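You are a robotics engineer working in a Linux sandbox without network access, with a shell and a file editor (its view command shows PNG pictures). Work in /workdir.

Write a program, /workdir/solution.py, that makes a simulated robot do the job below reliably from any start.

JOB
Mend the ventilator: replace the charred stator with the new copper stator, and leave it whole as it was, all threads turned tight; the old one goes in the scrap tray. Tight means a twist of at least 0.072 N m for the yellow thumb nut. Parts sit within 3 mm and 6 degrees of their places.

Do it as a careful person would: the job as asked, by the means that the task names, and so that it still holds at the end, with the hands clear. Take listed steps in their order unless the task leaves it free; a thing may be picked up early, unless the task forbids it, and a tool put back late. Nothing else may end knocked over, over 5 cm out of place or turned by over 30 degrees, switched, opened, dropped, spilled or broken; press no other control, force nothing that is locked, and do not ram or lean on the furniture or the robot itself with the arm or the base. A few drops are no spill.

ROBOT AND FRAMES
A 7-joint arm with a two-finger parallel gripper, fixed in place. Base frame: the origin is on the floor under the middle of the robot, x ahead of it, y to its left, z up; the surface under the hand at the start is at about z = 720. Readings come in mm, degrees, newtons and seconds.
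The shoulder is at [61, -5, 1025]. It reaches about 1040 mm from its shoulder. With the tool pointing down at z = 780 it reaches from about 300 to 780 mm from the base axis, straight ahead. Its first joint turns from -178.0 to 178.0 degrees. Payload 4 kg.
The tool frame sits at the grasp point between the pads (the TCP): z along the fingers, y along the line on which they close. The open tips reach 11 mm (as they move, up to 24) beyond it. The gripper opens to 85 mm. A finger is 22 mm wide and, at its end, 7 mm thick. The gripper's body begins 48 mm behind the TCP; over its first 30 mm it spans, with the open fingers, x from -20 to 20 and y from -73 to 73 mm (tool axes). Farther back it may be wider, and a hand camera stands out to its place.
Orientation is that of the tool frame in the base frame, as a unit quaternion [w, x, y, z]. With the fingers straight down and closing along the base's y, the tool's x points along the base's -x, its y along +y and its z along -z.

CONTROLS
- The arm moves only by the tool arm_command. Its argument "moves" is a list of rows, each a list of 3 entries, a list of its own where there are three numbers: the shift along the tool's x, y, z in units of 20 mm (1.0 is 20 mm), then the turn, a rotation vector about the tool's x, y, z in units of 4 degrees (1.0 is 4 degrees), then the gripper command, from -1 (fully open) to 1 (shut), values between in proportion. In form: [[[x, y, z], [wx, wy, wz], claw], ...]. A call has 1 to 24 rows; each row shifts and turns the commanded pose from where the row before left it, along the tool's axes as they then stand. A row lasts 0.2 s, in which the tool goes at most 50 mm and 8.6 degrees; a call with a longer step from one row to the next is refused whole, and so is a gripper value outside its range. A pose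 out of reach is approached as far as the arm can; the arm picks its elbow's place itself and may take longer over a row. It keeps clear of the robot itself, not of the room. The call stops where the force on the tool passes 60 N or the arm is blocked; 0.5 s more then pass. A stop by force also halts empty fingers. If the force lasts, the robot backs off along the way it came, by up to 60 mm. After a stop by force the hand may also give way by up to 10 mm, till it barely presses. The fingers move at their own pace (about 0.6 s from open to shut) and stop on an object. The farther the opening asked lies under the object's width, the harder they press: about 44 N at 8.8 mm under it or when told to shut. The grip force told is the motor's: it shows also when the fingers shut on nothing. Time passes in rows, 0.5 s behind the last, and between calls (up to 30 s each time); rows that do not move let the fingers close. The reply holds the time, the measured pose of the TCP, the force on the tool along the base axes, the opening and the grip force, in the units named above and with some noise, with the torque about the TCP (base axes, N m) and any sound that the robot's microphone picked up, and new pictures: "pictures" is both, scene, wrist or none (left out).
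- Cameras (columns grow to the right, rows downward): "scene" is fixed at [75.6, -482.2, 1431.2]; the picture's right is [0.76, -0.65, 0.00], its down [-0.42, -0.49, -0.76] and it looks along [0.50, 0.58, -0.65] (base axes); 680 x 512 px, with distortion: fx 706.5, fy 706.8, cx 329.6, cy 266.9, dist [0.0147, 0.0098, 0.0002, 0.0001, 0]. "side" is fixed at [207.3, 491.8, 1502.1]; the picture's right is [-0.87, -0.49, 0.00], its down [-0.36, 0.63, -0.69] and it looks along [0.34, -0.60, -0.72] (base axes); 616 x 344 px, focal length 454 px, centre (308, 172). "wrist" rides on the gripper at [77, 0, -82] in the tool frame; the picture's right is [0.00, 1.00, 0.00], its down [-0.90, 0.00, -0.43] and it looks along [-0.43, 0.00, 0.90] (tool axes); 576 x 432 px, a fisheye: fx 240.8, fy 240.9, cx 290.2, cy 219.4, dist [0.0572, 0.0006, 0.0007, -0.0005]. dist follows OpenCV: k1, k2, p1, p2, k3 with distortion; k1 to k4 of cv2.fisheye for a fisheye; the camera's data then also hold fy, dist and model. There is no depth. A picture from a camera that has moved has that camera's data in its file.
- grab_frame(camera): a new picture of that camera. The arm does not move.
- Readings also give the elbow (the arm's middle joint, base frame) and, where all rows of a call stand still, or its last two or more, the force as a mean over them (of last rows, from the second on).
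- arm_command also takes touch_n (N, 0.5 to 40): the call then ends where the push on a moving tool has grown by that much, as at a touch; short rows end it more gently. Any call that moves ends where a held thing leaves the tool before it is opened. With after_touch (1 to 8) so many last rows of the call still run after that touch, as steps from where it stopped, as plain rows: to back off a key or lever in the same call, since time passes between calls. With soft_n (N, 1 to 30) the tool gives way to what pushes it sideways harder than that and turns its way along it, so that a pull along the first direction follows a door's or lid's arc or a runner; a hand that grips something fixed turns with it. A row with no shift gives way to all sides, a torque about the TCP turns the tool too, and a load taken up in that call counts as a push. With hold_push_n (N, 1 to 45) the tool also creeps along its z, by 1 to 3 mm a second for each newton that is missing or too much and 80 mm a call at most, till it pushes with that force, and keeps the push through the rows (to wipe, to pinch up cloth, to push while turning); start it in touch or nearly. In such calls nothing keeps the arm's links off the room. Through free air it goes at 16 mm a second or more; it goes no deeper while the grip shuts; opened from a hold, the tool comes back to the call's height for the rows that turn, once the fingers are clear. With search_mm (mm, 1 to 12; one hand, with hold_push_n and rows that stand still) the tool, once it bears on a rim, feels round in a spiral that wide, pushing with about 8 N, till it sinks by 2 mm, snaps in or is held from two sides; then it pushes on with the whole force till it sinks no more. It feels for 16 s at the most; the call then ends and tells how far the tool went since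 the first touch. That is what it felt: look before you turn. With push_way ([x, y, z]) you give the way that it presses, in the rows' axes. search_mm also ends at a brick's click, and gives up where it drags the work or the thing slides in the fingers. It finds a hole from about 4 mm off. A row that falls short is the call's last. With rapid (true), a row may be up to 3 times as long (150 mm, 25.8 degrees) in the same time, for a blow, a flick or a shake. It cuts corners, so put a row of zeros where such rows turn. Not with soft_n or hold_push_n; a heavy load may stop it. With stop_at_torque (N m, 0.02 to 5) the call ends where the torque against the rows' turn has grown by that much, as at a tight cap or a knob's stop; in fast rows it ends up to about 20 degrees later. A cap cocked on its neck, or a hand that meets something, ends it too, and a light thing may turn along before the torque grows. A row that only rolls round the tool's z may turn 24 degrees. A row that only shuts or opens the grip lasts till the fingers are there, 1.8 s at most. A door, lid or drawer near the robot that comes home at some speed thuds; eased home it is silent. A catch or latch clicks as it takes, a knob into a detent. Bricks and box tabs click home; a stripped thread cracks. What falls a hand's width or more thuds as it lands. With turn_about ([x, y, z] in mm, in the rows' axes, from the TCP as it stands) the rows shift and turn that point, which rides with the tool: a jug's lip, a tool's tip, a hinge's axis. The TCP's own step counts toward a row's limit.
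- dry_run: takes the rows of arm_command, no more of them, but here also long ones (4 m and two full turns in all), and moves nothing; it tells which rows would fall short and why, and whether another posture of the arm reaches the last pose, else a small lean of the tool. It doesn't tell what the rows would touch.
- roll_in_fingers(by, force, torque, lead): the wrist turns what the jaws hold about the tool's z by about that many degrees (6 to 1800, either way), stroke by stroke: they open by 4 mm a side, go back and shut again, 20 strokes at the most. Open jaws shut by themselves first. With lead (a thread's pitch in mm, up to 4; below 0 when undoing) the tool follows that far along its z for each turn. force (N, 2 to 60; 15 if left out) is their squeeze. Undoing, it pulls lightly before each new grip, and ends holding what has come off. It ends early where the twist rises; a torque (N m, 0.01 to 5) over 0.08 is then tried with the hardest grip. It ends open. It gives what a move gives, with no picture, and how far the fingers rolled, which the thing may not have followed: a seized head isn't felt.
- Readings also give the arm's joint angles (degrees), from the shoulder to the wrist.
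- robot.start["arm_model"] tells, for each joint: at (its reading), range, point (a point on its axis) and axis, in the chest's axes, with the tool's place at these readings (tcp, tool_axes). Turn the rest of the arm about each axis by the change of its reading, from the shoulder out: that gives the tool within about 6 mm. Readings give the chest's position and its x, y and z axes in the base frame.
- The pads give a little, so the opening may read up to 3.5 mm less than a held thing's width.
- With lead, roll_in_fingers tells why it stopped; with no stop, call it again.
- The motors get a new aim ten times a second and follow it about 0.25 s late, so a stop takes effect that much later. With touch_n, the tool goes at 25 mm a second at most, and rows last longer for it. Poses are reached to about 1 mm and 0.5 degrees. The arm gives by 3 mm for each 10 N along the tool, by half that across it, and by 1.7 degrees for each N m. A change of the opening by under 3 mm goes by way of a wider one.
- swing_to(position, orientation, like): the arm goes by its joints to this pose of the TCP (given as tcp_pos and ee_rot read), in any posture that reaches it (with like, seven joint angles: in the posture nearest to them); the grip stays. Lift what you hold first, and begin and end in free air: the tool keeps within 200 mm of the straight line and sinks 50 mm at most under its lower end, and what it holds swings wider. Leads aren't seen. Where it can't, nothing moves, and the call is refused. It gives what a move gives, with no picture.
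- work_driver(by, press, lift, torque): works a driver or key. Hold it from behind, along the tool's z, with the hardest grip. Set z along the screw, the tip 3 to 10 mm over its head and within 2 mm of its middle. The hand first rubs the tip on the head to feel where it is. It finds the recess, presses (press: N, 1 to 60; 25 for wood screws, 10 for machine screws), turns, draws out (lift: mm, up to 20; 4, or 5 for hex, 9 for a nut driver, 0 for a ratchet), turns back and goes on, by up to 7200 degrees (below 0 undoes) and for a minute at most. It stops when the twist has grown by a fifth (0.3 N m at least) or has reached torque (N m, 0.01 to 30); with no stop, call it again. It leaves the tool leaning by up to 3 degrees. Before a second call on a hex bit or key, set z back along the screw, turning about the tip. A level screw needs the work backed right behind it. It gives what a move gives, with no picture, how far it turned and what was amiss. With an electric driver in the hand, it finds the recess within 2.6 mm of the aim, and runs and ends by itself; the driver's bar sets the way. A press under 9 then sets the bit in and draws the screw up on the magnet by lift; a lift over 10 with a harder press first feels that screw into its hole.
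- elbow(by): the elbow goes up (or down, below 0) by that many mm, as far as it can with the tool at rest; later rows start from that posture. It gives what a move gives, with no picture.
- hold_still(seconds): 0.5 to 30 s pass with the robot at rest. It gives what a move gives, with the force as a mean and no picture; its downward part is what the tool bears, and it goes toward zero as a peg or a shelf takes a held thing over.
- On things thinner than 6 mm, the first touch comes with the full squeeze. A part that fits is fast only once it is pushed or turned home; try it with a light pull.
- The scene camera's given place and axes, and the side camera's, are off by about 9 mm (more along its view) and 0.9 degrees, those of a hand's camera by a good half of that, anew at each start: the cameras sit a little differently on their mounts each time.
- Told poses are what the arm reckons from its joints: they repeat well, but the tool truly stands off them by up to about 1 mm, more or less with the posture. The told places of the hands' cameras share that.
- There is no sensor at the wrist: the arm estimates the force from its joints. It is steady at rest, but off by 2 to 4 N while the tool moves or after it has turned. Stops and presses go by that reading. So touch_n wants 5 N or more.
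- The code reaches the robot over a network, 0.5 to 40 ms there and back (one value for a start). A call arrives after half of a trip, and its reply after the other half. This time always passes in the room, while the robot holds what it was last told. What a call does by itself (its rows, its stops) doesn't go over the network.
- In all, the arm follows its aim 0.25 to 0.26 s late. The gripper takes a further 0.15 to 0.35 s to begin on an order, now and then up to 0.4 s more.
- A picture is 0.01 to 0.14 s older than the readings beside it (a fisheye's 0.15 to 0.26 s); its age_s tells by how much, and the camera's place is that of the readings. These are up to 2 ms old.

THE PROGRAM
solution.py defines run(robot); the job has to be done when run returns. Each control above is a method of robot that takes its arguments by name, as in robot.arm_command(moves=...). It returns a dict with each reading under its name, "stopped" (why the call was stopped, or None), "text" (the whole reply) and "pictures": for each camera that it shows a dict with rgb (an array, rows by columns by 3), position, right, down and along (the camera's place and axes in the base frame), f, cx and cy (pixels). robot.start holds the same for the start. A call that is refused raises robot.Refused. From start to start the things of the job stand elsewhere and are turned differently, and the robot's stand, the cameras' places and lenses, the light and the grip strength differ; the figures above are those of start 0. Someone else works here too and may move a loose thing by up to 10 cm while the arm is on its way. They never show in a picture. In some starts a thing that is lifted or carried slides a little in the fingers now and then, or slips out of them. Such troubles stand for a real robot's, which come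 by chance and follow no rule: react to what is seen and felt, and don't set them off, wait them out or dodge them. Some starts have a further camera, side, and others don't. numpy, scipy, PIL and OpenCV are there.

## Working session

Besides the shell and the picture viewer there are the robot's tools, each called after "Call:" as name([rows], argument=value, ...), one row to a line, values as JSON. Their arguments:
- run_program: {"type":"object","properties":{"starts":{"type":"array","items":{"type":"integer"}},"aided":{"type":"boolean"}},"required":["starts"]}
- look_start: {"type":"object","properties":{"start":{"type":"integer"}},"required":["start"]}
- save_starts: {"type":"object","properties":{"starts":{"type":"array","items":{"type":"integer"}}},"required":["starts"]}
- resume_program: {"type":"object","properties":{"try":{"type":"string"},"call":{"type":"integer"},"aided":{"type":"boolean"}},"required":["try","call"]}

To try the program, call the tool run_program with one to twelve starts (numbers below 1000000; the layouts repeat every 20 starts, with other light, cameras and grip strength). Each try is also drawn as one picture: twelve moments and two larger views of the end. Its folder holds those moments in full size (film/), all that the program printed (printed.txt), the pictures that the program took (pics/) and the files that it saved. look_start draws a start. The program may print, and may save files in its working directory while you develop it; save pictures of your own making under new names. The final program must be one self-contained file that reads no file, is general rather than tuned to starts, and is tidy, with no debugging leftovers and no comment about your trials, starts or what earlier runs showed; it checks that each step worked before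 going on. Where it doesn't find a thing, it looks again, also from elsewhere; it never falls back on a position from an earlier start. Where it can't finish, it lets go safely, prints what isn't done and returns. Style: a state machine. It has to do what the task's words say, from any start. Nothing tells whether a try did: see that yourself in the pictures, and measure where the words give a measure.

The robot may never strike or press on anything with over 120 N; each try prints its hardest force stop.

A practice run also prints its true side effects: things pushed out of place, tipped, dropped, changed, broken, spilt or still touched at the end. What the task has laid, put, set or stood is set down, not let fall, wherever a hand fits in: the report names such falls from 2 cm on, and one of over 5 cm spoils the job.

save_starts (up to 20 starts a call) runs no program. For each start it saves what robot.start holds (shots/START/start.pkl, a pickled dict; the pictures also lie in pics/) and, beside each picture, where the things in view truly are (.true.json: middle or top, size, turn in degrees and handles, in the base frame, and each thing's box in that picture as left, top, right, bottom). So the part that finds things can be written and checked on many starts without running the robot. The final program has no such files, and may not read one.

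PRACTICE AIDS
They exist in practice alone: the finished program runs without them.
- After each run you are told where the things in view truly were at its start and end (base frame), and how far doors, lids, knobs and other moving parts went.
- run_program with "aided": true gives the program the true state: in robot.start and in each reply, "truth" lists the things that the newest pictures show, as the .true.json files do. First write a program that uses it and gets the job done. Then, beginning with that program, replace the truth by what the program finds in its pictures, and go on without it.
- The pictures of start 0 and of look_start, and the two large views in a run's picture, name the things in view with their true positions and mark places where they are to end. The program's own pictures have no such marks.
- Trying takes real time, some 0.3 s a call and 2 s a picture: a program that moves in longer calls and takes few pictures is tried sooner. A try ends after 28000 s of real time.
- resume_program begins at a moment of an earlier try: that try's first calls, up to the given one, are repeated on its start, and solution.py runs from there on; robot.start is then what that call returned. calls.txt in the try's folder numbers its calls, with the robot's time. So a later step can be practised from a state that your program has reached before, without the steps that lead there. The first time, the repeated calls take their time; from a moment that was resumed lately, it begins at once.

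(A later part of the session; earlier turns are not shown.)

```bash
cd /workdir && cat src/job.py
```

```text
# ---------------------------------------------------------------- the thumb nuts


@dataclass(frozen=True)
class Stroke:
    """A way of turning a nut. The bridge leaves little room, so the pads take it off their middle."""
    depth: float  # of the TCP, under where the shut fingers touch the top of the seated nut
    lever: float  # from the TCP to the nut's axis
    swing: float

    def count(self, travel):
        return int(np.ceil(travel / (0.94 * THREAD_PITCH * self.swing / 360)))


THREAD_PITCH = 0.8
FIRM, DEEP, HIGH = Stroke(9.2, 6.0, 30.0), Stroke(9.2, 7.5, 54.0), Stroke(3.2, 4.0, 94.0)
CLEAR_OF_BRIDGE, OFF_THREAD = 2.1, 5.0  # how far out a nut can be taken by HIGH strokes, and comes free
RUNNING, TIGHTENING, LOOSENING = 15.0, 24.0, 26.0  # squeezes; at TIGHTENING the pads slip at about 0.15 N m
UNDO, DO_UP = 1, -1


class Nut:
    """Works one nut on its stud."""

    def __init__(self, bench, name):
        self.arm, self.seat = bench.arm, bench.seats[name].origin
        handy = self.arm.bearing(self.seat) + HANDY_YAW
        self.yaw = handy + wrap(bench.seats[name].yaw - handy, 180)
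        self.side = np.sign(attitude(self.yaw)[:, 0] @ (bench.centre - self.seat))
        self.seated_top = None
        self.top = self.seat[2] + NUT.height + tip_reach(0)

    def hand(self, lever, yaw, z, width):
        return Hand(self.seat - self.side * lever * attitude(yaw)[:, 0], yaw, width=width).at_height(z)

    def above(self):
        return self.hand(HIGH.lever, self.yaw, self.top + OFF_THREAD + 7, 0.0)

    def height(self):
        """How far the nut stands out, by touching its top with shut fingers."""
        arm = self.arm
        arm.to_height(self.above().pos[2])
        arm.grip(0.0)
        arm.move(self.above(), rest=1)
        if not arm.touch_down(self.top - 5, 5):
            raise Setback("there is no nut on the stud")
        if self.seated_top is None:
            self.top = self.seated_top = arm.pos[2]
        out = arm.pos[2] - self.top
        arm.to_height(self.above().pos[2])
        return out

    def take_up(self, stroke, sense):
        """Brings the open fingers to the start of a stroke."""
        hand = self.hand(stroke.lever, self.yaw - sense * stroke.swing / 2, self.top - stroke.depth, 20.0)
        self.arm.grip(hand.width)
        self.arm.move(hand.at_height(max(hand.pos[2], self.arm.aim.pos[2])))
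        self.arm.home_in(hand)

    def opening_for(self, squeeze):
        return 12.9 - 8.8 * min(squeeze / self.arm.strength, 1)

    def spin(self, stroke, sense, travel):
        self.take_up(stroke, sense)
        lever, shut = self.side * stroke.lever, self.opening_for(RUNNING)
        self.arm.strokes(lever, sense * stroke.swing, stroke.count(travel), shut)

    def wrench(self, sense, squeeze):
        """One firm stroke; returns True if the nut stood still, so that its corners worked the pads apart."""
        arm, lever = self.arm, self.side * FIRM.lever
        arm.grip(self.opening_for(squeeze))
        widths = [arm.width]
        for _ in range(3):
            arm.turn_about(lever, sense * FIRM.swing / 3)
            widths.append(arm.width)
        arm.grip(20.0)
        arm.turn_about(lever, -sense * FIRM.swing)
        return np.ptp(widths) > 0.45

    def follows_pull(self):
        """Whether the held nut comes up with a light pull."""
        arm = self.arm
        before, rest_at = arm.pos[2], arm.aim.pos[2]
        arm.to_height(rest_at + 2.5, rest=2)
        free = arm.pos[2] - before > 1.5
        arm.to_height(rest_at)
        return free

    def undo(self):
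        """Turns the nut off its thread and leaves it between the fingers."""
        arm, out = self.arm, self.height()
        for _ in range(3):
            if out < CLEAR_OF_BRIDGE - 0.3:
                self.take_up(FIRM, UNDO)
                for _ in range(2):
                    self.wrench(UNDO, LOOSENING)
                self.spin(DEEP, UNDO, CLEAR_OF_BRIDGE - out)
                out = self.height()
        if out < CLEAR_OF_BRIDGE - 0.3:
            raise Setback("it does not turn")
        self.spin(HIGH, UNDO, max(OFF_THREAD - 0.8 - out, 0))
        for _ in range(14):
            arm.grip(self.opening_for(19))
            arm.turn_about(self.side * HIGH.lever, HIGH.swing)
            if self.follows_pull():
                return
            arm.grip(20.0)
            arm.turn_about(self.side * HIGH.lever, -HIGH.swing)
        raise Setback("it does not come off its thread")

    def start(self):
        """Catches the thread with the nut that is held against the stud."""
        arm = self.arm
        arm.grip(self.opening_for(22))
        arm.to_height(arm.aim.pos[2] - 1)
        arm.turn_about(self.side * HIGH.lever, -80)

    def do_up(self):
        """Runs the nut down and tightens it until the pads slip on it."""
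        out = self.height()
        for again in range(4):
            if again and out > OFF_THREAD - 1:
                self.take_up(HIGH, DO_UP)
                self.start()
            if out > 0.25:
                if out > CLEAR_OF_BRIDGE + 0.3:
                    self.spin(HIGH, DO_UP, out - CLEAR_OF_BRIDGE)
                self.spin(DEEP, DO_UP, min(out, CLEAR_OF_BRIDGE + 0.3))
                out = self.height()
        if out > 0.25:
            raise Setback("it does not run down its thread")
        self.take_up(FIRM, DO_UP)
        slips = []
        while sum(slips[-4:]) < 3 and len(slips) < 18:
            slips.append(self.wrench(DO_UP, TIGHTENING))
        if sum(slips[-4:]) < 3 or abs(self.height()) > 0.5:
            raise Setback("it is not tight")


# ---------------------------------------------------------------- the job

COVERS = ("cap", "impeller", "collar", "nut 1", "nut 2", "bridge")
STEPS = [*((name, "table") for name in COVERS), ("rotor", "rest"), ("old stator", "tray"),
         *((name, "ventilator") for name in ("new stator", "rotor", *reversed(COVERS))), ("old stator", "tray")]
ROUNDS_PER_STEP = 20
TROUBLES = (Setback, ValueError, cv2.error)  # the last two arise from pictures that make no sense
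LYING = 50.0  # a part that is tilted less than this only leans
LEAST_PITCH, MOST_PITCH = -15.0, 68.0  # beyond these, the camera or the wrist would meet the table


class State(enum.Enum):
    SURVEY, LOCATE, UNSCREW, PICK, LIFT, PARK, SCRAP, INSERT, SCREW, PRESS, WITHDRAW, RECOVER, GIVE_UP, END = range(14)


class Repair:
    """The state machine. Each state is the method of that name, and returns the next state."""

    def __init__(self, robot):
        self.bench = Bench(robot)
        self.arm = self.bench.arm
        self.steps = list(STEPS)
        self.rounds = collections.Counter()  # that each step has taken
        self.placed = set()  # the parts that stand as the hand left them
        self.nuts = {}
        self.surveyed, self.trouble = False, ""

    @property
    def name(self):
        return self.steps[0][0]

    @property
    def goal(self):
        return self.steps[0][1]

    @property
    def kind(self):
        return KINDS[self.name]

    def run(self):
        state = State.SURVEY
        while state is not State.END:
            try:
                state = getattr(self, state.name.lower())()
            except TROUBLES as trouble:
                self.trouble = str(trouble)
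                state = State.RECOVER if self.next_round() else State.GIVE_UP

    def next_round(self):
        self.rounds[self.steps[0]] += 1
        return self.rounds[self.steps[0]] < ROUNDS_PER_STEP

    # Grasps

    def grasp_offset(self):
        """Where the upright part's origin lies in tool axes when it is held."""
        nut = self.nuts.get(self.name)
        return np.array([nut.side * HIGH.lever if nut else 0.0, 0.0, self.kind.grip])

    def own_things(self):
        """What the hand is meant to come close to when it takes the part."""
        return self.bench.stack() if self.bench.on_spindle(self.name, self.bench.poses[self.name]) else [self.name]

    def grasp(self):
        """The best pose of the hand for taking the part as it lies; a toppled one so that it can be tipped up."""
        bench, kind, pose = self.bench, self.kind, self.bench.poses[self.name]
        width, skip = self.span() + 18, self.own_things()
        if pose.tilt < LYING:
            yaws = pose.yaw + np.array(kind.holds)
            ahead, aside, up = np.transpose([pose.axes[:, 2] @ spin(yaw) for yaw in yaws])
            pitches = np.degrees(np.arctan2(ahead, up)).clip(LEAST_PITCH, 30)
            level = np.abs(aside) < np.abs(aside).min() + 0.15
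            return bench.handiest([bench.hand_at(pose.origin, self.grasp_offset(), yaw, pitch, width)
                                   for yaw, pitch in zip(yaws[level], pitches[level])], *skip)
        if pose.tilt > 135:
            offset = [-5, 0, tip_reach(min(self.span(), 85)) - 8]
            return bench.handiest([bench.hand_at(pose.origin, offset, pose.yaw + turn, LEAST_PITCH, width)
                                   for turn in range(90, 450, kind.period or 30)], *skip)
        point, offset = pose.points(kind.flank * Z), (tip_reach(self.span()) - 5) * Z
        tipping, shifting = (bench.hand_at(point, offset, heading(pose.axes[:, 2]) + turn, pitch, width)
                             for turn, pitch in ((180, LEAST_PITCH), (0, 0)))
        maps = bench.room_maps(*skip)
        handy = bench.awkwardness(tipping, maps) < bench.awkwardness(shifting, maps) + 500
        return tipping if handy and bench.in_reach(tipping) else shifting

    def span(self):
        """What the fingers close on, as the part lies."""
        kind, tilt = self.kind, self.bench.poses[self.name].tilt
        return 2 * kind.radius if tilt > 135 else kind.girth if tilt >= LYING and kind.girth else kind.width

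    def lean(self):
        """The pitch of the hand at which the held part is upright."""
        up = self.bench.held.axes[:, 2]
        return wrap(np.degrees(np.arctan2(up[0], -up[2])) - 45) + 45

    def hands_for(self, seat):
        """The poses of the hand that bring the held part to a seat."""
        held, pitch, period = self.bench.held, self.lean(), self.kind.period or 15
        yaw = seat.yaw - heading(attitude(0, pitch) @ held.axes[:, 0])
        return [self.bench.hand_at(seat.origin, held.origin, yaw + turn, pitch, self.arm.gripped + 16)
                for turn in range(0, 360, period)]

    def held_as_taken(self):
        """Looks at the part in the fingers and notes where it is; returns False if it has slid."""
        bench, kind, views = self.bench, self.kind, [self.bench.look()]
        expected = bench.carried()
        seen = max(refine(views, kind, expected, [X, Y], [Z] if kind.period else []),
                   best_fit(views, kind, [expected], [X, Y], 10), key=lambda pose: pose.score)
        if seen.score < 0.75 * SEEN:
            return False
        steady = abs((seen.origin - expected.origin) @ self.arm.axes[:, 0]) < 1.2 + kind.grip / 80
        bench.held = bench.in_tool_axes(Pose(seen.axes, (seen.origin + expected.origin) / 2) if steady else seen)
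        return steady

    def let_go(self, pose):
        width = min(self.arm.gripped + 16, 85.0)
        self.bench.put(pose)
        self.arm.grip(width)
        self.arm.to_height(min(self.arm.aim.pos[2] + HOVER, self.arm.ceiling(self.arm.aim)), step=20)

    # States

    def survey(self):
        self.bench.survey()
        self.surveyed = True
        return State.LOCATE

    def locate(self):
        """Looks at the step's part: goes on to the next step if it is where it should be, else fetches it."""
        bench, name = self.bench, self.name
        if name not in bench.seats:
            bench.gauge()
            self.nuts = {nut: Nut(bench, nut) for nut in ("nut 1", "nut 2")}
        bench.find(name, lambda: bench.cleared(self.grasp().raised(HOVER)))
        place = bench.whereabouts(name)
        if place == "ventilator":
            bench.poses[name] = bench.seats[name]
        if place == self.goal and name in self.placed:
            self.steps.pop(0)
            return State.LOCATE if self.steps else State.WITHDRAW
        if not self.next_round():
            raise Setback("it does not stay in its place")
        if name in self.nuts and bench.on_spindle(name, bench.poses[name]):
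            return State.SCREW if self.goal == "ventilator" else State.UNSCREW
        return State.PICK

    def unscrew(self):
        bench, nut = self.bench, self.nuts[self.name]
        self.placed.discard(self.name)
        self.arm.move(nut.above().at_height(self.arm.aim.pos[2]))
        nut.undo()
        self.arm.grip(0.0)
        bench.poses[self.name] = bench.seats[self.name].raised(OFF_THREAD)
        bench.take(self.name)
        return State.LIFT

    def pick(self):
        """Takes the part. One that leans or is hard to get at is taken as it comes, and counts as shaken."""
        arm, bench, kind, hand = self.arm, self.bench, self.kind, self.grasp()
        pose = bench.poses[self.name]
        leans = 5 < pose.tilt < LYING
        anyhow = leans or (bench.tried and not bench.on_spindle(self.name, pose))
        self.placed.discard(self.name)
        bench.tried.append(hand)
        arm.aim = replace(arm.aim, width=hand.width)
        arm.move(hand.at_height(arm.aim.pos[2]))
        clear = bench.terrain.floor(bench.room_maps(*self.own_things())[0], hand, hand_cloud(round(hand.width))) + 6
        arm.home_in(hand.at_height(min(max(hand.pos[2] + kind.height + 4, clear), arm.aim.pos[2])))
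        arm.touch_down(hand.pos[2], 8)
        short = arm.pos[2] - hand.pos[2]
        if short > (0.6 * kind.height if anyhow else 3):
            raise Setback("something is in the way of the fingers")
        arm.grip(0.0)
        misfit = abs(arm.width - self.span())
        if misfit > (max(0.42 * self.span(), 3.5) if anyhow else 3.5):
            raise Setback("the fingers did not close on it")
        if leans or short > 3 or misfit > 3.5:
            bench.shaken.add(self.name)
        arm.strength = arm.squeeze
        bench.take(self.name)
        bench.held.origin[1] = 0.0
        return State.LIFT

    def lift(self):
        """Draws the part straight up; puts it back if it snags or brings the rotor along."""
        arm, bench, start = self.arm, self.bench, self.bench.carried()
        fitted, low = bench.on_spindle(self.name, start), arm.aim.pos[2]
        rise = bench.terrain.level + self.kind.entry + 12 - start.origin[2] if fitted else 30.0
        snagged = not arm.draw_up(low + rise)
        if fitted and self.name == "bridge" and not snagged:
            rotor = bench.recognise("rotor", [bench.look()], bench.seats["rotor"])
            snagged = rotor.score < SEEN or rotor.origin[2] > bench.seats["rotor"].origin[2] + 5
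        if snagged:
            arm.touch_down(low - 2, 10)
            self.let_go(bench.carried())
            raise Setback("it does not come away freely")
        return self.destination()

    def destination(self):
        unsure = self.name in self.bench.shaken and self.goal == "ventilator"
        if self.name == "rotor" and self.lean() > 20:
            return self.to_rest()
        if abs(self.lean()) > 20 or unsure or self.goal == "table":
            return State.PARK
        return State.SCRAP if self.goal == "tray" else State.INSERT

    def to_rest(self):
        """The rotor cannot stand on the table: it is taken anew from its rest."""
        if self.goal != "rest":
            self.steps.insert(0, ("rotor", "rest"))
        return State.INSERT

    def lower_onto(self, hand):
        """Brings the load down until it rests; it may have slid in the fingers."""
        self.bench.travel(self.bench.cleared(hand.raised(20)))
        if not self.arm.touch_down(hand.pos[2] - 20):
            raise Setback("there is nothing under it")
        if self.arm.pos[2] > hand.pos[2] + 14:
            self.arm.to_height(self.arm.pos[2] + HOVER)
            raise Setback("something is in its way")

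    def set_down(self, pitch):
        """Brings the load to rest on a bare place; gives the pose that it has there."""
        arm, bench, kind, held = self.arm, self.bench, self.kind, self.bench.held
        toppled, maps = abs(self.lean()) > 20, bench.room_maps()
        turns = (80, 100, 260, 280) if pitch or toppled else (HANDY_YAW, 100, 170, 65, 205)

        def can_tip_up(place, yaw):
            return bench.awkwardness(bench.hand_at(place, 20 * Z, yaw + 180, LEAST_PITCH, 45), maps) < 400

        def hands_at(place):
            yaws = [arm.bearing(place) + turn for turn in turns]
            if toppled and not pitch:
                yaws = [yaw for yaw in yaws if can_tip_up(place, yaw)]
            return [bench.hand_at(resting(kind, attitude(yaw, pitch) @ held.axes, place).origin, held.origin,
                                  yaw, pitch, arm.gripped + 16) for yaw in yaws]

        self.lower_onto(bench.first_in_reach(bench.free_places(kind.radius, hands_at)))
        pose = bench.carried()
        return resting(kind, pose.axes, np.r_[bulk(kind, pose)[:2], bench.terrain.level])

    def park(self):
        """Sets the part on the table, tipping it towards upright if it is held on its side."""
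        bench, lean = self.bench, self.lean()
        if self.name == "rotor" and abs(lean) < 20:
            bench.held = bench.in_tool_axes(self.set_down(lean))  # the touch tells how deep it is held
            return self.to_rest()
        pitch = 0.0 if lean < -LYING or abs(lean) < 5 else lean - 90 if self.name == "rotor" else lean
        pose = self.set_down(np.clip(pitch, LEAST_PITCH, MOST_PITCH))
        self.let_go(pose)
        self.placed.add(self.name)
        if max(abs(lean), pose.tilt) > 5:
            bench.shaken.add(self.name)
        return State.LOCATE

    def find_home(self, home):
        bench = self.bench
        bench.find(home, lambda: bench.overlook(bench.poses[home].origin, 90, 130))
        return bench.poses[home]

    def scrap(self):
        seat = self.find_home("tray").raised(TRAY_FLOOR)
        hands = self.hands_for(seat) + self.hands_for(Pose(spin(90) @ seat.axes, seat.origin))
        self.lower_onto(self.bench.handiest(hands, "tray"))
        self.let_go(Pose(self.bench.carried().axes, seat.origin))
        self.placed.add(self.name)
        return State.LOCATE

    def sink_to(self, z):
        """Lowers the part into its seat, feeling for the way in where it stops short."""
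        arm, axis, stopped_at = self.arm, self.arm.pos, np.inf
        while arm.touch_down(z - 12) and apart(arm.pos, axis) < 5:
            if not z + 2 < arm.pos[2] < stopped_at - 2:
                return -4.5 < arm.pos[2] - z <= 2
            stopped_at = arm.pos[2]
            arm.feel_around()
        return False

    def insert(self):
        """Lowers the part onto its shaft or studs, or the rotor into its rest."""
        arm, bench, kind, name = self.arm, self.bench, self.kind, self.name
        if self.goal == "rest":
            seat, depth = self.find_home("rest").raised(REST_SEAT), KINDS["rest"].height - REST_SEAT
        else:
            seat, depth = bench.seats[name], kind.entry - kind.seat
        short = OFF_THREAD if name in self.nuts else 2.0 if name == "cap" else 0.0
        if name in self.nuts:
            yaw = self.nuts[name].yaw + 40
        else:
            yaw = bench.handiest(self.hands_for(seat), self.goal, *bench.stack()).yaw
        bench.travel(bench.cleared(bench.hand_at(seat.origin, bench.held.origin, yaw, self.lean()).raised(depth + 12)))
        for twist in (0.0, 2.0, -2.0):
            if not self.held_as_taken():
                break
            if kind.period:
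                yaw = min((hand.yaw for hand in self.hands_for(seat)), key=lambda other: abs(other - yaw))
            hand = bench.hand_at(seat.origin, bench.held.origin, yaw + twist, self.lean())
            arm.home_in(hand.raised(depth + 5))
            if self.sink_to(hand.pos[2] + short):
                return self.release_in(seat)
            arm.to_height(hand.pos[2] + depth + 12, step=8)
        raise Setback("it does not go in")

    def release_in(self, seat):
        if self.name == "cap":
            self.arm.touch_down(self.arm.pos[2] - 8, 12)
            self.let_go(seat)
            return State.PRESS
        if self.name in self.nuts:
            self.bench.put(seat)
            self.nuts[self.name].start()
            self.arm.grip(20.0)
            return State.SCREW
        self.let_go(seat)
        self.placed.add(self.name)
        return State.LOCATE

    def screw(self):
        self.nuts[self.name].do_up()
        self.placed.add(self.name)
        self.arm.to_height(self.arm.aim.pos[2] + 15)
        self.arm.grip(self.kind.width + 18)
        return State.LOCATE

    def press(self):
        """Presses the cap home with shut fingers, and checks its height."""
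        arm = self.arm
        top = self.bench.seats["cap"].origin + (self.kind.height + tip_reach(0)) * Z
        arm.grip(0.0)
        arm.move(replace(arm.aim, pos=top + 10 * Z))
        if not arm.touch_down(top[2] - 15, 14) or abs(arm.pos[2] - top[2]) > 2:
            raise Setback("it is not home")
        arm.to_height(top[2] + 27)
        arm.grip(self.kind.width + 18)
        self.placed.add("cap")
        return State.LOCATE

    def withdraw(self):
        with contextlib.suppress(*TROUBLES):
            self.bench.travel(self.bench.cleared(self.bench.lookout(*LOOKOUTS[2])))
        print("The ventilator is mended, and the charred stator is in the scrap tray.")
        return State.END

    def back_off(self):
        arm = self.arm
        arm.gripped = 0.0
        arm.grip(min(max(arm.width, arm.aim.width) + 10, 85.0))
        arm.to_height(min(arm.aim.pos[2] + HOVER, arm.ceiling(arm.aim)))

    def uncover(self):
        """Has the impeller moved first if its blades may be hiding the step's part or keeping the hand off it."""
        bench, name = self.bench, self.name
        impeller, pose = bench.poses.get("impeller"), bench.poses.get(name)
        if not impeller or name == "impeller" or (name != "cap" and bench.on_spindle("impeller", impeller)):
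            return
        hidden = not pose and bench.vain_searches[name] == 1
        blocked = (pose and len(bench.tried) == 3 and not bench.on_spindle(name, pose)
                   and apart(pose.origin, impeller.origin) < 140)
        if hidden or blocked:
            refit = [(name, "table"), ("impeller", self.goal)] if bench.on_spindle("impeller", impeller) else []
            self.steps[:0] = [("impeller", "table"), *refit]
            self.placed.discard("impeller")

    def recover(self):
        """After a setback: a part still in the hand is set down to be taken anew; one that fell is looked for."""
        bench = self.bench
        if self.rounds[self.steps[0]] > 2:
            bench.shaken.add(self.name)
        if self.arm.carries:
            return State.PARK
        if bench.load:
            name = bench.load
            bench.put(bench.carried())
            bench.lose(name)
        self.back_off()
        if not self.surveyed:
            return State.SURVEY
        self.uncover()
        return State.LOCATE

    def give_up(self):
        """Lays down what the hand holds, stands clear and tells what is left to do."""
        with contextlib.suppress(*TROUBLES):
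            if self.arm.carries:
                self.let_go(self.set_down(MOST_PITCH if self.name == "rotor" and self.lean() < 20 else 0.0))
        with contextlib.suppress(*TROUBLES):
            if self.arm.carries:
                self.arm.touch_down(self.bench.terrain.level)
            self.back_off()
        print(f"Not done ({self.trouble}): " + ", ".join(f"{name} to the {goal}" for name, goal in self.steps))
        return State.END


def run(robot):
    Repair(robot).run()
```

```bash
cd /workdir && cat src/shapes.py src/fit.py
```

```text
# ---------------------------------------------------------------- shapes
# A shape maps points to (signed distance, paint) pairs. Its origin is the middle of its underside.


def between(value, low, high):
    return np.maximum(low - value, value - high)


def both(*distances):
    return np.maximum.reduce(distances)


def under_cone(r, z, outer, inner):
    """Distance to the cone through two (radius, height) points."""
    run, rise = outer[0] - inner[0], inner[1] - outer[1]
    return (rise * (r - outer[0]) + run * (z - outer[1])) / np.hypot(run, rise)


def cap_shape(x, y, z):
    r = np.hypot(x, y)
    return [(both(r - 11.5, 0.5 - z, under_cone(r, z, (11.5, 13.5), (8, 19)), under_cone(r, z, (8, 19), (0, 21)),
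                  np.minimum(3.2 - r, 7 - z)), "white")]


def impeller_shape(x, y, z):
    """One blade points along the x axis."""
    r, angle = np.hypot(x, y), np.radians(wrap(np.degrees(np.arctan2(y, x)), 120))
    out, across = r * np.cos(angle), r * np.sin(angle)
    outline = np.abs(across) - 28.5 + np.maximum(0.63 * (44 - out), 0.4 * (out - 44))
    blade = both(between(out, 10, 71.5), 0.85 * outline, 0.9 * (np.abs(z - 8 - 0.23 * across) - 1))
    return [(both(between(r, 3.3, 14.8), between(z, 0, 22)), "blue"), (blade, "blue")]


def collar_shape(x, y, z):
    return [(both(between(np.hypot(x, y), 4.5, 11.4), between(z, 0.9, 8)), "brown")]


def nut_shape(x, y, z):
    r = np.hypot(x, y)
    return [(both(r - 6.7, 1.3 - z, under_cone(r, z, (6.7, 13), (0, 15)), np.minimum(2.8 - r, 9 - z)), "yellow")]


def bridge_shape(x, y, z):
    """The arms lie along the x axis."""
    r, x, y = np.hypot(x, y), np.abs(x), np.abs(y)
    return [(both(between(r, 5.7, 11), between(z, 10.5, 26)), "steel"),
            (both(between(r, 3.9, 5.7), between(z, 10.5, 26)), "brass"),
            (both(between(x, 8, 23.5), y - 7, between(z, 10.3, 14.3)), "steel"),
            (both(between(x, 20.5, 23.5), y - 3.5, between(z, 0, 14.3)), "steel"),
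            (both(between(x, 22.5, 27), y - 3.5, between(z, 0, 4)), "steel"),
            (both(between(np.hypot(x - STUD_RADIUS, y), 3.3, 6.7), between(z, 0, 4)), "steel")]


def rotor_shape(x, y, z):
    r = np.hypot(x, y)
    return [(both(r - radius, between(z, low, high)), "steel")
            for radius, low, high in ((13.9, 12.5, 44), (4, 0, 78), (3, 0, 104))]


def stator_shape(x, y, z, core="steel", coil="copper"):
    """The holes for the studs lie on the x axis, which is a diagonal of the square."""
    u, v, r = np.abs(x + y) * 0.7071, np.abs(x - y) * 0.7071, np.hypot(x, y)
    far, near = np.maximum(u, v), np.minimum(u, v)
    hole, layers = np.hypot(np.abs(x) - STUD_RADIUS, y) - 3.2, between(z, 7.7, 30.3)
    return [(both(far - 29, (u + v) * 0.7071 - 37.8, 15 - r, -hole, layers), core), (both(hole, layers), "shadow"),
            (both(between(far, 17, 23.3), near - 8, between(z, 1.5, 36.5)), coil)]


def charred_shape(x, y, z):
    return stator_shape(x, y, z, "soot", "soot")


def rest_shape(x, y, z):
    return [(both(between(np.hypot(x, y), 4.7, 24), between(z, 0, 22)), "wood")]


def tray_shape(x, y, z):
    out = np.hypot(np.maximum(np.abs(x) - 48, 0), np.maximum(np.abs(y) - 48, 0)) - 12.7 + 0.1 * (27 - z)
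    return [(both(out, between(z, 0, 27), np.minimum(-1.5 - out, z - 4)), "red")]


def base_shape(x, y, z):
    """Its lugs lie on the x axis."""
    return [(both(np.abs(x) - 60, np.abs(y) - 50, between(z, 0, BASE_HEIGHT)), "green")]


def lug_shape(x, y, z):
    return [(both(np.abs(x) - 11, np.abs(y) - 12, between(z, 0, 6)), "white")]


def posts_shape(x, y, z):
    """The room that the end shield and the studs take up."""
    return [(both(np.hypot(x, y) - 37, between(z, BASE_HEIGHT, 80)), "steel")]


@dataclass(frozen=True)
class Kind:
    """What a thing looks like, and how it is handled. Heights are those of its underside."""
    shape: object
    radius: float
    height: float
    period: int  # the turn after which it looks the same; 0 if it is round
    paint: str  # the colour by which it is spotted from afar
    seat: float = 0.0  # above the table when it is fitted
    entry: float = 0.0  # above the table when it is just off its shaft or studs
    grip: float = 0.0  # under the TCP when it is held
    width: float = 0.0  # between the pads
    holds: tuple = tuple(range(0, 360, 15))  # the hand's yaws that suit it, against its own
    sides: tuple = ()  # the tilts, and turns about its axis, with which it can lie on its side
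    flank: float = 0.0  # how far along its axis it is taken when it lies so
    girth: float = 0.0  # between the pads then, if that is not its width
    flips: bool = False  # whether it can lie upside down, and looks different then
    socket: bool = False  # whether a hole tells its underside from its top


STUD_RADIUS, LUG_RADIUS, BASE_HEIGHT, REST_SEAT, TRAY_FLOOR = 32.4, 71.0, 18.0, 13.0, 4.0
LUG = Kind(lug_shape, 17, 6, 180, "white")
NUT = Kind(nut_shape, 7, 15, 0, "yellow", 72, 80, 31, 13.3, sides=((90, 0),), flank=12, flips=True, socket=True)
STATOR = Kind(stator_shape, 40, 38, 180, "copper", 38, 73, 32, 58, (45, 135, 225, 315),
              sides=((90, 45), (90, 135)), flank=19)
KINDS = {
    "cap": Kind(cap_shape, 12, 21, 0, "white", 126, 132, 27, 22.5,
                sides=((90, 0), (118, 0)), flank=12, flips=True, socket=True),
    "impeller": Kind(impeller_shape, 74, 22, 120, "blue", 104, 132, 38, 29),
    "collar": Kind(collar_shape, 12, 8, 0, "brown", 94, 132, 25.5, 23.5),
    "nut 1": NUT,
    "nut 2": NUT,
    "bridge": Kind(bridge_shape, 40, 26, 180, "steel", 68, 121, 40.5, 21, (22.5, 157.5, 202.5, 337.5),
                   sides=((90, -7.6), (90, 7.6)), flank=28.5, flips=True),
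    "rotor": Kind(rotor_shape, 14, 105, 0, "steel", 27, 80, 103, 6, sides=((90, 0),), flank=28, girth=28),
    "old stator": replace(STATOR, shape=charred_shape, paint="soot"),
    "new stator": STATOR,
    "rest": Kind(rest_shape, 24, 22, 0, "wood"),
    "tray": Kind(tray_shape, 82, 28, 90, "red"),
    "base": Kind(base_shape, 79, 18, 180, "green"),
    "posts": Kind(posts_shape, 37, 80, 0, "steel"),
    "lug 1": LUG,
    "lug 2": LUG,
}
FRAME = ("base", "posts", "lug 1", "lug 2")


def distance_to(kind, points):
    return np.minimum.reduce([distance for distance, _ in kind.shape(*points.T)])


def normals(kind, points):
    slope = np.stack([distance_to(kind, points + d) - distance_to(kind, points - d) for d in 0.06 * np.eye(3)], -1)
    return slope / (np.linalg.norm(slope, axis=1, keepdims=True) + 1e-9)


@functools.cache
def cloud(kind):
    """Points all over a shape's surface."""
    step = np.clip(kind.radius / 12, 1.5, 4)
    span = np.arange(-kind.radius - 2, kind.radius + 2, step)
    grid = np.stack(np.meshgrid(span, span, np.arange(-1, kind.height + 2, step)), -1).reshape(-1, 3)
    near = grid[np.abs(distance_to(kind, grid)) < step / 2]
    return near - distance_to(kind, near)[:, None] * normals(kind, near)


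# ---------------------------------------------------------------- fitting shapes to pictures


@dataclass
class Pose:
    axes: np.ndarray
    origin: np.ndarray
    score: float = 0.0

    @property
    def yaw(self):
        return heading(self.axes[:, 0])

    @property
    def tilt(self):
        return np.degrees(np.arccos(np.clip(self.axes[2, 2], -1, 1)))

    @property
    def toppled(self):
        return self.tilt > 20

    def points(self, local):
        return self.origin + np.asarray(local, float) @ self.axes.T

    def raised(self, rise):
        return Pose(self.axes, self.origin + rise * Z)


def trace(kind, eye, rays, nearest, farthest):
    """Marches rays to a shape; gives depth, normal and paint ("" for a miss) for each."""
    flat = rays.reshape(-1, 3)
    depth, hit, live = np.full(len(flat), nearest), np.zeros(len(flat), bool), np.arange(len(flat))
    for _ in range(70):
        gap = distance_to(kind, eye + flat[live] * depth[live, None])
        depth[live] += gap
        hit[live[gap < 0.04]] = True
        live = live[(gap >= 0.04) & (depth[live] < farthest)]
    spots = eye + flat[hit] * depth[hit, None]
    distances, names = zip(*kind.shape(*spots.T))
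    normal, paint = np.zeros_like(flat), np.full(len(flat), "", "U8")
    normal[hit] = normals(kind, spots)
    paint[hit] = np.array(names)[np.argmin(distances, axis=0)]
    depth[~hit] = 1e3
    return depth.reshape(rays.shape[:2]), normal.reshape(rays.shape), paint.reshape(rays.shape[:2])


class Sketch:
    """The edges and painted faces that a shape shows to a view, kept as points on the shape."""

    def __init__(self, view, kind, pose, detail=140):
        self.view = view
        hull = pose.points([spin(angle) @ [1.05 * kind.radius, 0, z]
                            for angle in range(0, 360, 30) for z in (0, kind.height)])
        corners, ranges = view.pixels(hull), np.linalg.norm(hull - view.pos, axis=1)
        low, high = np.clip(corners.min(0) - 3, -40, 620), np.clip(corners.max(0) + 3, -40, 620)
        step = max(0.3, np.sqrt(np.prod(np.maximum(high - low, 1))) / detail)
        pixels = np.stack(np.meshgrid(*(np.arange(a, max(b, a + 4 * step), step) for a, b in zip(low, high))), -1)
        eye, rays = (view.pos - pose.origin) @ pose.axes, view.rays(pixels) @ pose.axes
        nearest = max(5.0, ranges.min() - kind.radius - kind.height / 2)
        depth, normal, paint = trace(kind, eye, rays, nearest, ranges.max() + 2)
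        solid, spots = paint != "", eye + rays * depth[..., None]

        layers = np.dstack([1.5 * solid, normal, depth * solid / 25] + [paint == name for name in set(paint[solid])])
        down, right = np.gradient(smooth(layers, 1.2), axis=(0, 1))
        across = np.arctan2(2 * (down * right).sum(2), (right * right - down * down).sum(2))
        points, angles = [], []
        for one, other in ((np.s_[1:], np.s_[:-1]), (np.s_[:, 1:], np.s_[:, :-1])):
            gap = spots[one] - spots[other]
            ledge = np.minimum(np.abs((gap * normal[one]).sum(2)), np.abs((gap * normal[other]).sum(2))) > 1.5
            crease = (normal[one] * normal[other]).sum(2) < 0.85
            edge = (paint[one] != paint[other]) | (solid[one] & (crease | ledge))
            points.append(eye + (rays[one] + rays[other])[edge] / 2 * np.minimum(depth[one], depth[other])[edge, None])
            angles.append(across[one][edge])
        points, angles = np.concatenate(points), np.concatenate(angles)
        shown = view.shows(pose.points(points))
        keep = self.pick(shown, 4 * detail)
        self.edge_points, self.edge_angles = points[keep], angles[keep]
        self.cover = shown.sum() / max(len(shown), 20)

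        keep = self.pick(view.shows(pose.points(spots[solid])), 2 * detail)
        points, names = spots[solid][keep], paint[solid][keep]
        lit = np.clip(normal[solid][keep] @ pose.axes[2], 0.15, 1)
        self.faces = [(name, points[names == name], lit[names == name] / np.sqrt((names == name).sum()))
                      for name in set(names)]

    @staticmethod
    def pick(wanted, count):
        return np.random.default_rng(0).permutation(np.flatnonzero(wanted))[:count]

    def score(self, axes, origins, sigma):
        """How well edges and paints agree with the picture, from 0 to 1, at one origin or an array of them."""
        origins = np.asarray(origins)[..., None, :]
        if self.cover < 0.1 or not self.faces:
            return np.zeros(origins.shape[:-2])
        pixels = self.view.pixels(origins + self.edge_points @ axes.T)
        xx, xy, yy = np.moveaxis(sample(self.view.edges(sigma), pixels), -1, 0)
        aligned = (xx - yy) * np.cos(self.edge_angles) + 2 * xy * np.sin(self.edge_angles)
        strength = np.sqrt(xx + yy + 1e-8)
        edges = (aligned / (strength * (strength + 0.12))).mean(-1)
        paints = sum(sample(self.view.paint(name), self.view.pixels(origins + points @ axes.T)) @ weights
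                     for name, points, weights in self.faces) / sum(weights.sum() for *_, weights in self.faces)
        return edges * (0.4 + 0.6 * paints) + 0.15 * paints


def joint_score(sketches, axes, origins, sigma):
    covers = [sketch.cover for sketch in sketches]
    return sum(s.cover * s.score(axes, origins, sigma) for s in sketches) / max(sum(covers), 0.5)


def scan(views, kind, poses, shifts, reach):
    """Slides each pose over a grid spanned by the shifts; gives the two best places for each, best first."""
    span = np.arange(-reach, reach + 0.1, 2.0)
    offsets = np.array(list(itertools.product(span, repeat=len(shifts)))) @ np.array(shifts)
    found = []
    for pose in poses:
        scores = joint_score([Sketch(view, kind, pose, 45) for view in views], pose.axes, pose.origin + offsets, 2.0)
        for _ in range(2):
            found.append(Pose(pose.axes, pose.origin + offsets[scores.argmax()], scores.max()))
            scores[np.linalg.norm(offsets - offsets[scores.argmax()], axis=1) < 5] = -1
    return sorted(found, key=lambda pose: -pose.score)


def refine(views, kind, pose, shifts, turns=(), sigmas=(1.6, 0.9)):
    """Polishes a pose by shifts along, and turns about, the given directions."""
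    count, middle = len(shifts) + len(turns), kind.height / 2 * Z
    degrees_per_mm = np.degrees(1 / max(kind.radius, kind.height / 2))

    def moved(steps):
        turn = sum((step * degrees_per_mm * axis for step, axis in zip(steps[len(shifts):], turns)), np.zeros(3))
        axes = Rotation.from_rotvec(turn, degrees=True).as_matrix() @ pose.axes
        return axes, pose.points(middle) - axes @ middle + steps[:len(shifts)] @ np.reshape(shifts, (-1, 3))

    for sigma in sigmas:
        sketches = [Sketch(view, kind, pose) for view in views]
        simplex = np.vstack([np.zeros(count), 0.6 * sigma * np.eye(count)])
        best = minimize(lambda steps: -joint_score(sketches, *moved(steps), sigma), simplex[0], method="Nelder-Mead",
                        options={"initial_simplex": simplex, "xatol": 0.04, "fatol": 2e-4, "maxfev": 80 * count})
        pose = Pose(*moved(best.x), -float(best.fun))
    return pose


def resting(kind, axes, place):
    """The pose in which a thing with these axes lies on a surface, its bulk over the place."""
    points = cloud(kind) @ axes.T
    return Pose(axes, place - np.r_[points[:, :2].mean(0), points[:, 2].min() if axes[2, 2] < 0.9 else 0])


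def bulk(kind, pose):
    return pose.points(cloud(kind).mean(0))


def footing(kind, pose):
    """The place on which a thing lies."""
    return np.r_[bulk(kind, pose)[:2], pose.points(cloud(kind))[:, 2].min() if pose.toppled else pose.origin[2]]


def ways_to_lie(kind, toppled):
    """The axes with which a thing can rest on a flat surface."""
    ways = [spin(yaw) for yaw in range(0, kind.period or 1, 15)]
    if toppled:
        ways += [way @ turned(X, 180) for way in ways if kind.flips]
        ways += [spin(yaw) @ turned(X, tilt) @ spin(turn) for yaw in range(0, 360, 15) for tilt, turn in kind.sides]
    return ways


def best_fit(views, kind, poses, shifts, reach):
    """The best match to be had by shifting one of the poses and turning it about the upright."""
    guesses = scan(views[:1], kind, poses, shifts, reach)[:4]
    fits = [refine(views, kind, guess, shifts, yawing(kind, guess))
            for guess in guesses if guess.score >= min(0.6 * guesses[0].score, guesses[0].score)]
    return max(fits, key=lambda pose: pose.score)


def yawing(kind, pose):
    return [Z] if kind.period or 5 < pose.tilt < 175 else []


def spill(view, kind, pose):
    """How much of a thing's colour lies just outside the outline of a pose."""
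    pixels, outside = view.pixels(pose.points(cloud(kind))), np.ones(view.blind.shape, np.uint8)
    columns, rows = np.int32(pixels.round().clip(0, np.array(outside.shape[::-1]) - 1)).T
    outside[rows, columns] = 0
    gap, scale = cv2.distanceTransform(outside, cv2.DIST_L2, 5), view.focal[0] / np.linalg.norm(pose.origin - view.pos)
    inner = 1 + max(kind.radius / 15, 0.7) * scale
    halo = (gap > inner) & (gap < inner + 1 + kind.radius / 6 * scale)
    return view.paint(kind.paint)[halo].sum() / max(halo.sum(), 1)


def socket_shows(views, pose):
    """From -1 to 1: whether the views that face a pose's underside show a dark hole in it."""
    ring, votes = np.array([spin(angle)[:, 0] for angle in range(0, 360, 45)]), []
    for view in views:
        sight = view.pos - pose.origin
        if sight @ pose.axes[:, 2] < -0.35 * np.linalg.norm(sight):
            rim, middle = (sample(view.soft, view.pixels(pose.points(radius * ring + Z)))[:, 0] for radius in (4.5, 1))
            votes.append(np.clip((np.median(rim) - middle.min()) / 0.3 - 1, -0.6, 1))
    return np.clip(sum(votes), -1, 1)


def judged(views, kind, pose):
    """The pose with a stricter score, for a thing that lies by itself."""
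    bonus = 0.12 * socket_shows(views, pose) if kind.socket else 0
    return replace(pose, score=pose.score + bonus - 0.6 * np.mean([spill(view, kind, pose) for view in views]))


def loose_fit(views, kind, ways, place, reach, tries):
    """The best match for a thing that lies by itself near a place, in one of some ways."""
    def polished(guess):
        return judged(views, kind, refine(views, kind, guess, [X, Y], yawing(kind, guess)))

    guesses = []
    for guess in scan(views, kind, [resting(kind, axes, place) for axes in ways], [X, Y], reach):
        if len(guesses) < tries and not any(guess.axes is other.axes for other in guesses):
            guesses.append(guess)
    fits = [polished(guess) for guess in guesses]
    if kind.socket and len(ways) > 1:
        best = max(fits, key=lambda pose: pose.score)
        place = np.r_[bulk(kind, best)[:2], place[2]]
        fits += [polished(resting(kind, axes, place)) for axes in (best.axes @ turned(Y, 180), *ways[:2])]
    return max(fits, key=lambda pose: pose.score)


def tumbled(views, kind, place, count=10):
    """Some poses, at any tilt, in which a thing near a place lies within its colour in all views."""
    chance, reach, middle = np.random.default_rng(0), 12 + kind.radius / 3 + kind.height / 6, cloud(kind).mean(0)
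    body = chance.permutation(cloud(kind))[:60] - middle
    masks = [smooth(0.6 * view.paint(kind.paint) + 0.4 * ~view.table, 1.5) for view in views]

    def fit(axes, middles):
        points = middles[:, None] + body @ axes.transpose(0, 2, 1)
        inside = np.mean([sample(mask, view.pixels(points)) for mask, view in zip(masks, views)], axis=0)
        return (inside ** 2).mean(1) - 0.05 * (place[2] - points[..., 2].min(1)).clip(0)

    axes = Rotation.random(1500, 0).as_matrix()
    middles = place + reach * chance.uniform([-1, -1, 0], 1, (len(axes), 3))
    middles[:, 2] -= (body @ axes[:, 2].T).min(0)
    scores = fit(axes, middles)
    for spread in np.geomspace(1, 0.1, 40):
        keep = np.argsort(-scores)[:max(int(1500 * spread), 200)]
        axes, middles, scores = axes[keep], middles[keep], scores[keep]
        new_axes = Rotation.from_rotvec(chance.normal(0, 0.35 * spread, middles.shape)).as_matrix() @ axes
        new_middles = chance.normal(middles, 5 * spread)
        new_scores = fit(new_axes, new_middles)
        gain = new_scores > scores
        axes[gain], middles[gain], scores[gain] = new_axes[gain], new_middles[gain], new_scores[gain]
    poses = []
    for index in np.argsort(-scores):
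        likenesses = [np.diag(pose.axes.T @ axes[index]) for pose in poses]
        if len(poses) < count and all(z < 0.85 or (kind.period and abs(x) < 0.85) for x, _, z in likenesses):
            poses.append(Pose(axes[index], middles[index] - axes[index] @ middle))
    return poses


def any_way_up(views, kind, place):
    """The best match for a part near a place: as it would lie there, unless it clearly leans or lies higher."""
    lying = loose_fit(views, kind, ways_to_lie(kind, True), place, 12, 8)
    guesses = [lying, *scan(views, kind, [lying], [X, Y, 1.5 * Z], 14)]
    if kind is not NUT:
        guesses += [pose for pose in tumbled(views, kind, place) if kind.sides or pose.tilt < 90]
    leaning = max((judged(views, kind, refine(views, kind, guess, [X, Y, Z], [X, Y, Z])) for guess in guesses),
                  key=lambda pose: pose.score)
    return leaning if leaning.score > lying.score + 0.05 else lying


def spot(views, kind, ground, ways):
    """Looks for a thing over a grid of ground points (NaN where it cannot be); gives its likeliest pose."""
    valid = np.isfinite(ground[..., 2])
    spots = np.nan_to_num(ground) + min(kind.height * 0.7, 22) * Z
    shown = [view.shows(spots) & valid for view in views]
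    seen = sum(sample(view.paint(kind.paint), view.pixels(spots)) * where for view, where in zip(views, shown))
    size = 0.6 * kind.radius / (ground[1, 0, 0] - ground[0, 0, 0])
    density = smooth(seen / np.maximum(sum(shown), 1), max(size, 1))
    peaks = np.argwhere(valid & (density == cv2.dilate(density, np.ones((7, 7)))) & (density > 0.02))
    best = Pose(np.eye(3), spots[0, 0])
    for peak in sorted(map(tuple, peaks), key=lambda peak: -density[peak])[:5]:
        near = sorted((view for view, where in zip(views, shown) if where[peak]),
                      key=lambda view: np.linalg.norm(view.pos - ground[peak]))[:3]
        if near and best.score < 0.45:
            best = max(best, loose_fit(near, kind, ways, ground[peak], 14, 3), key=lambda pose: pose.score)
    return best
```

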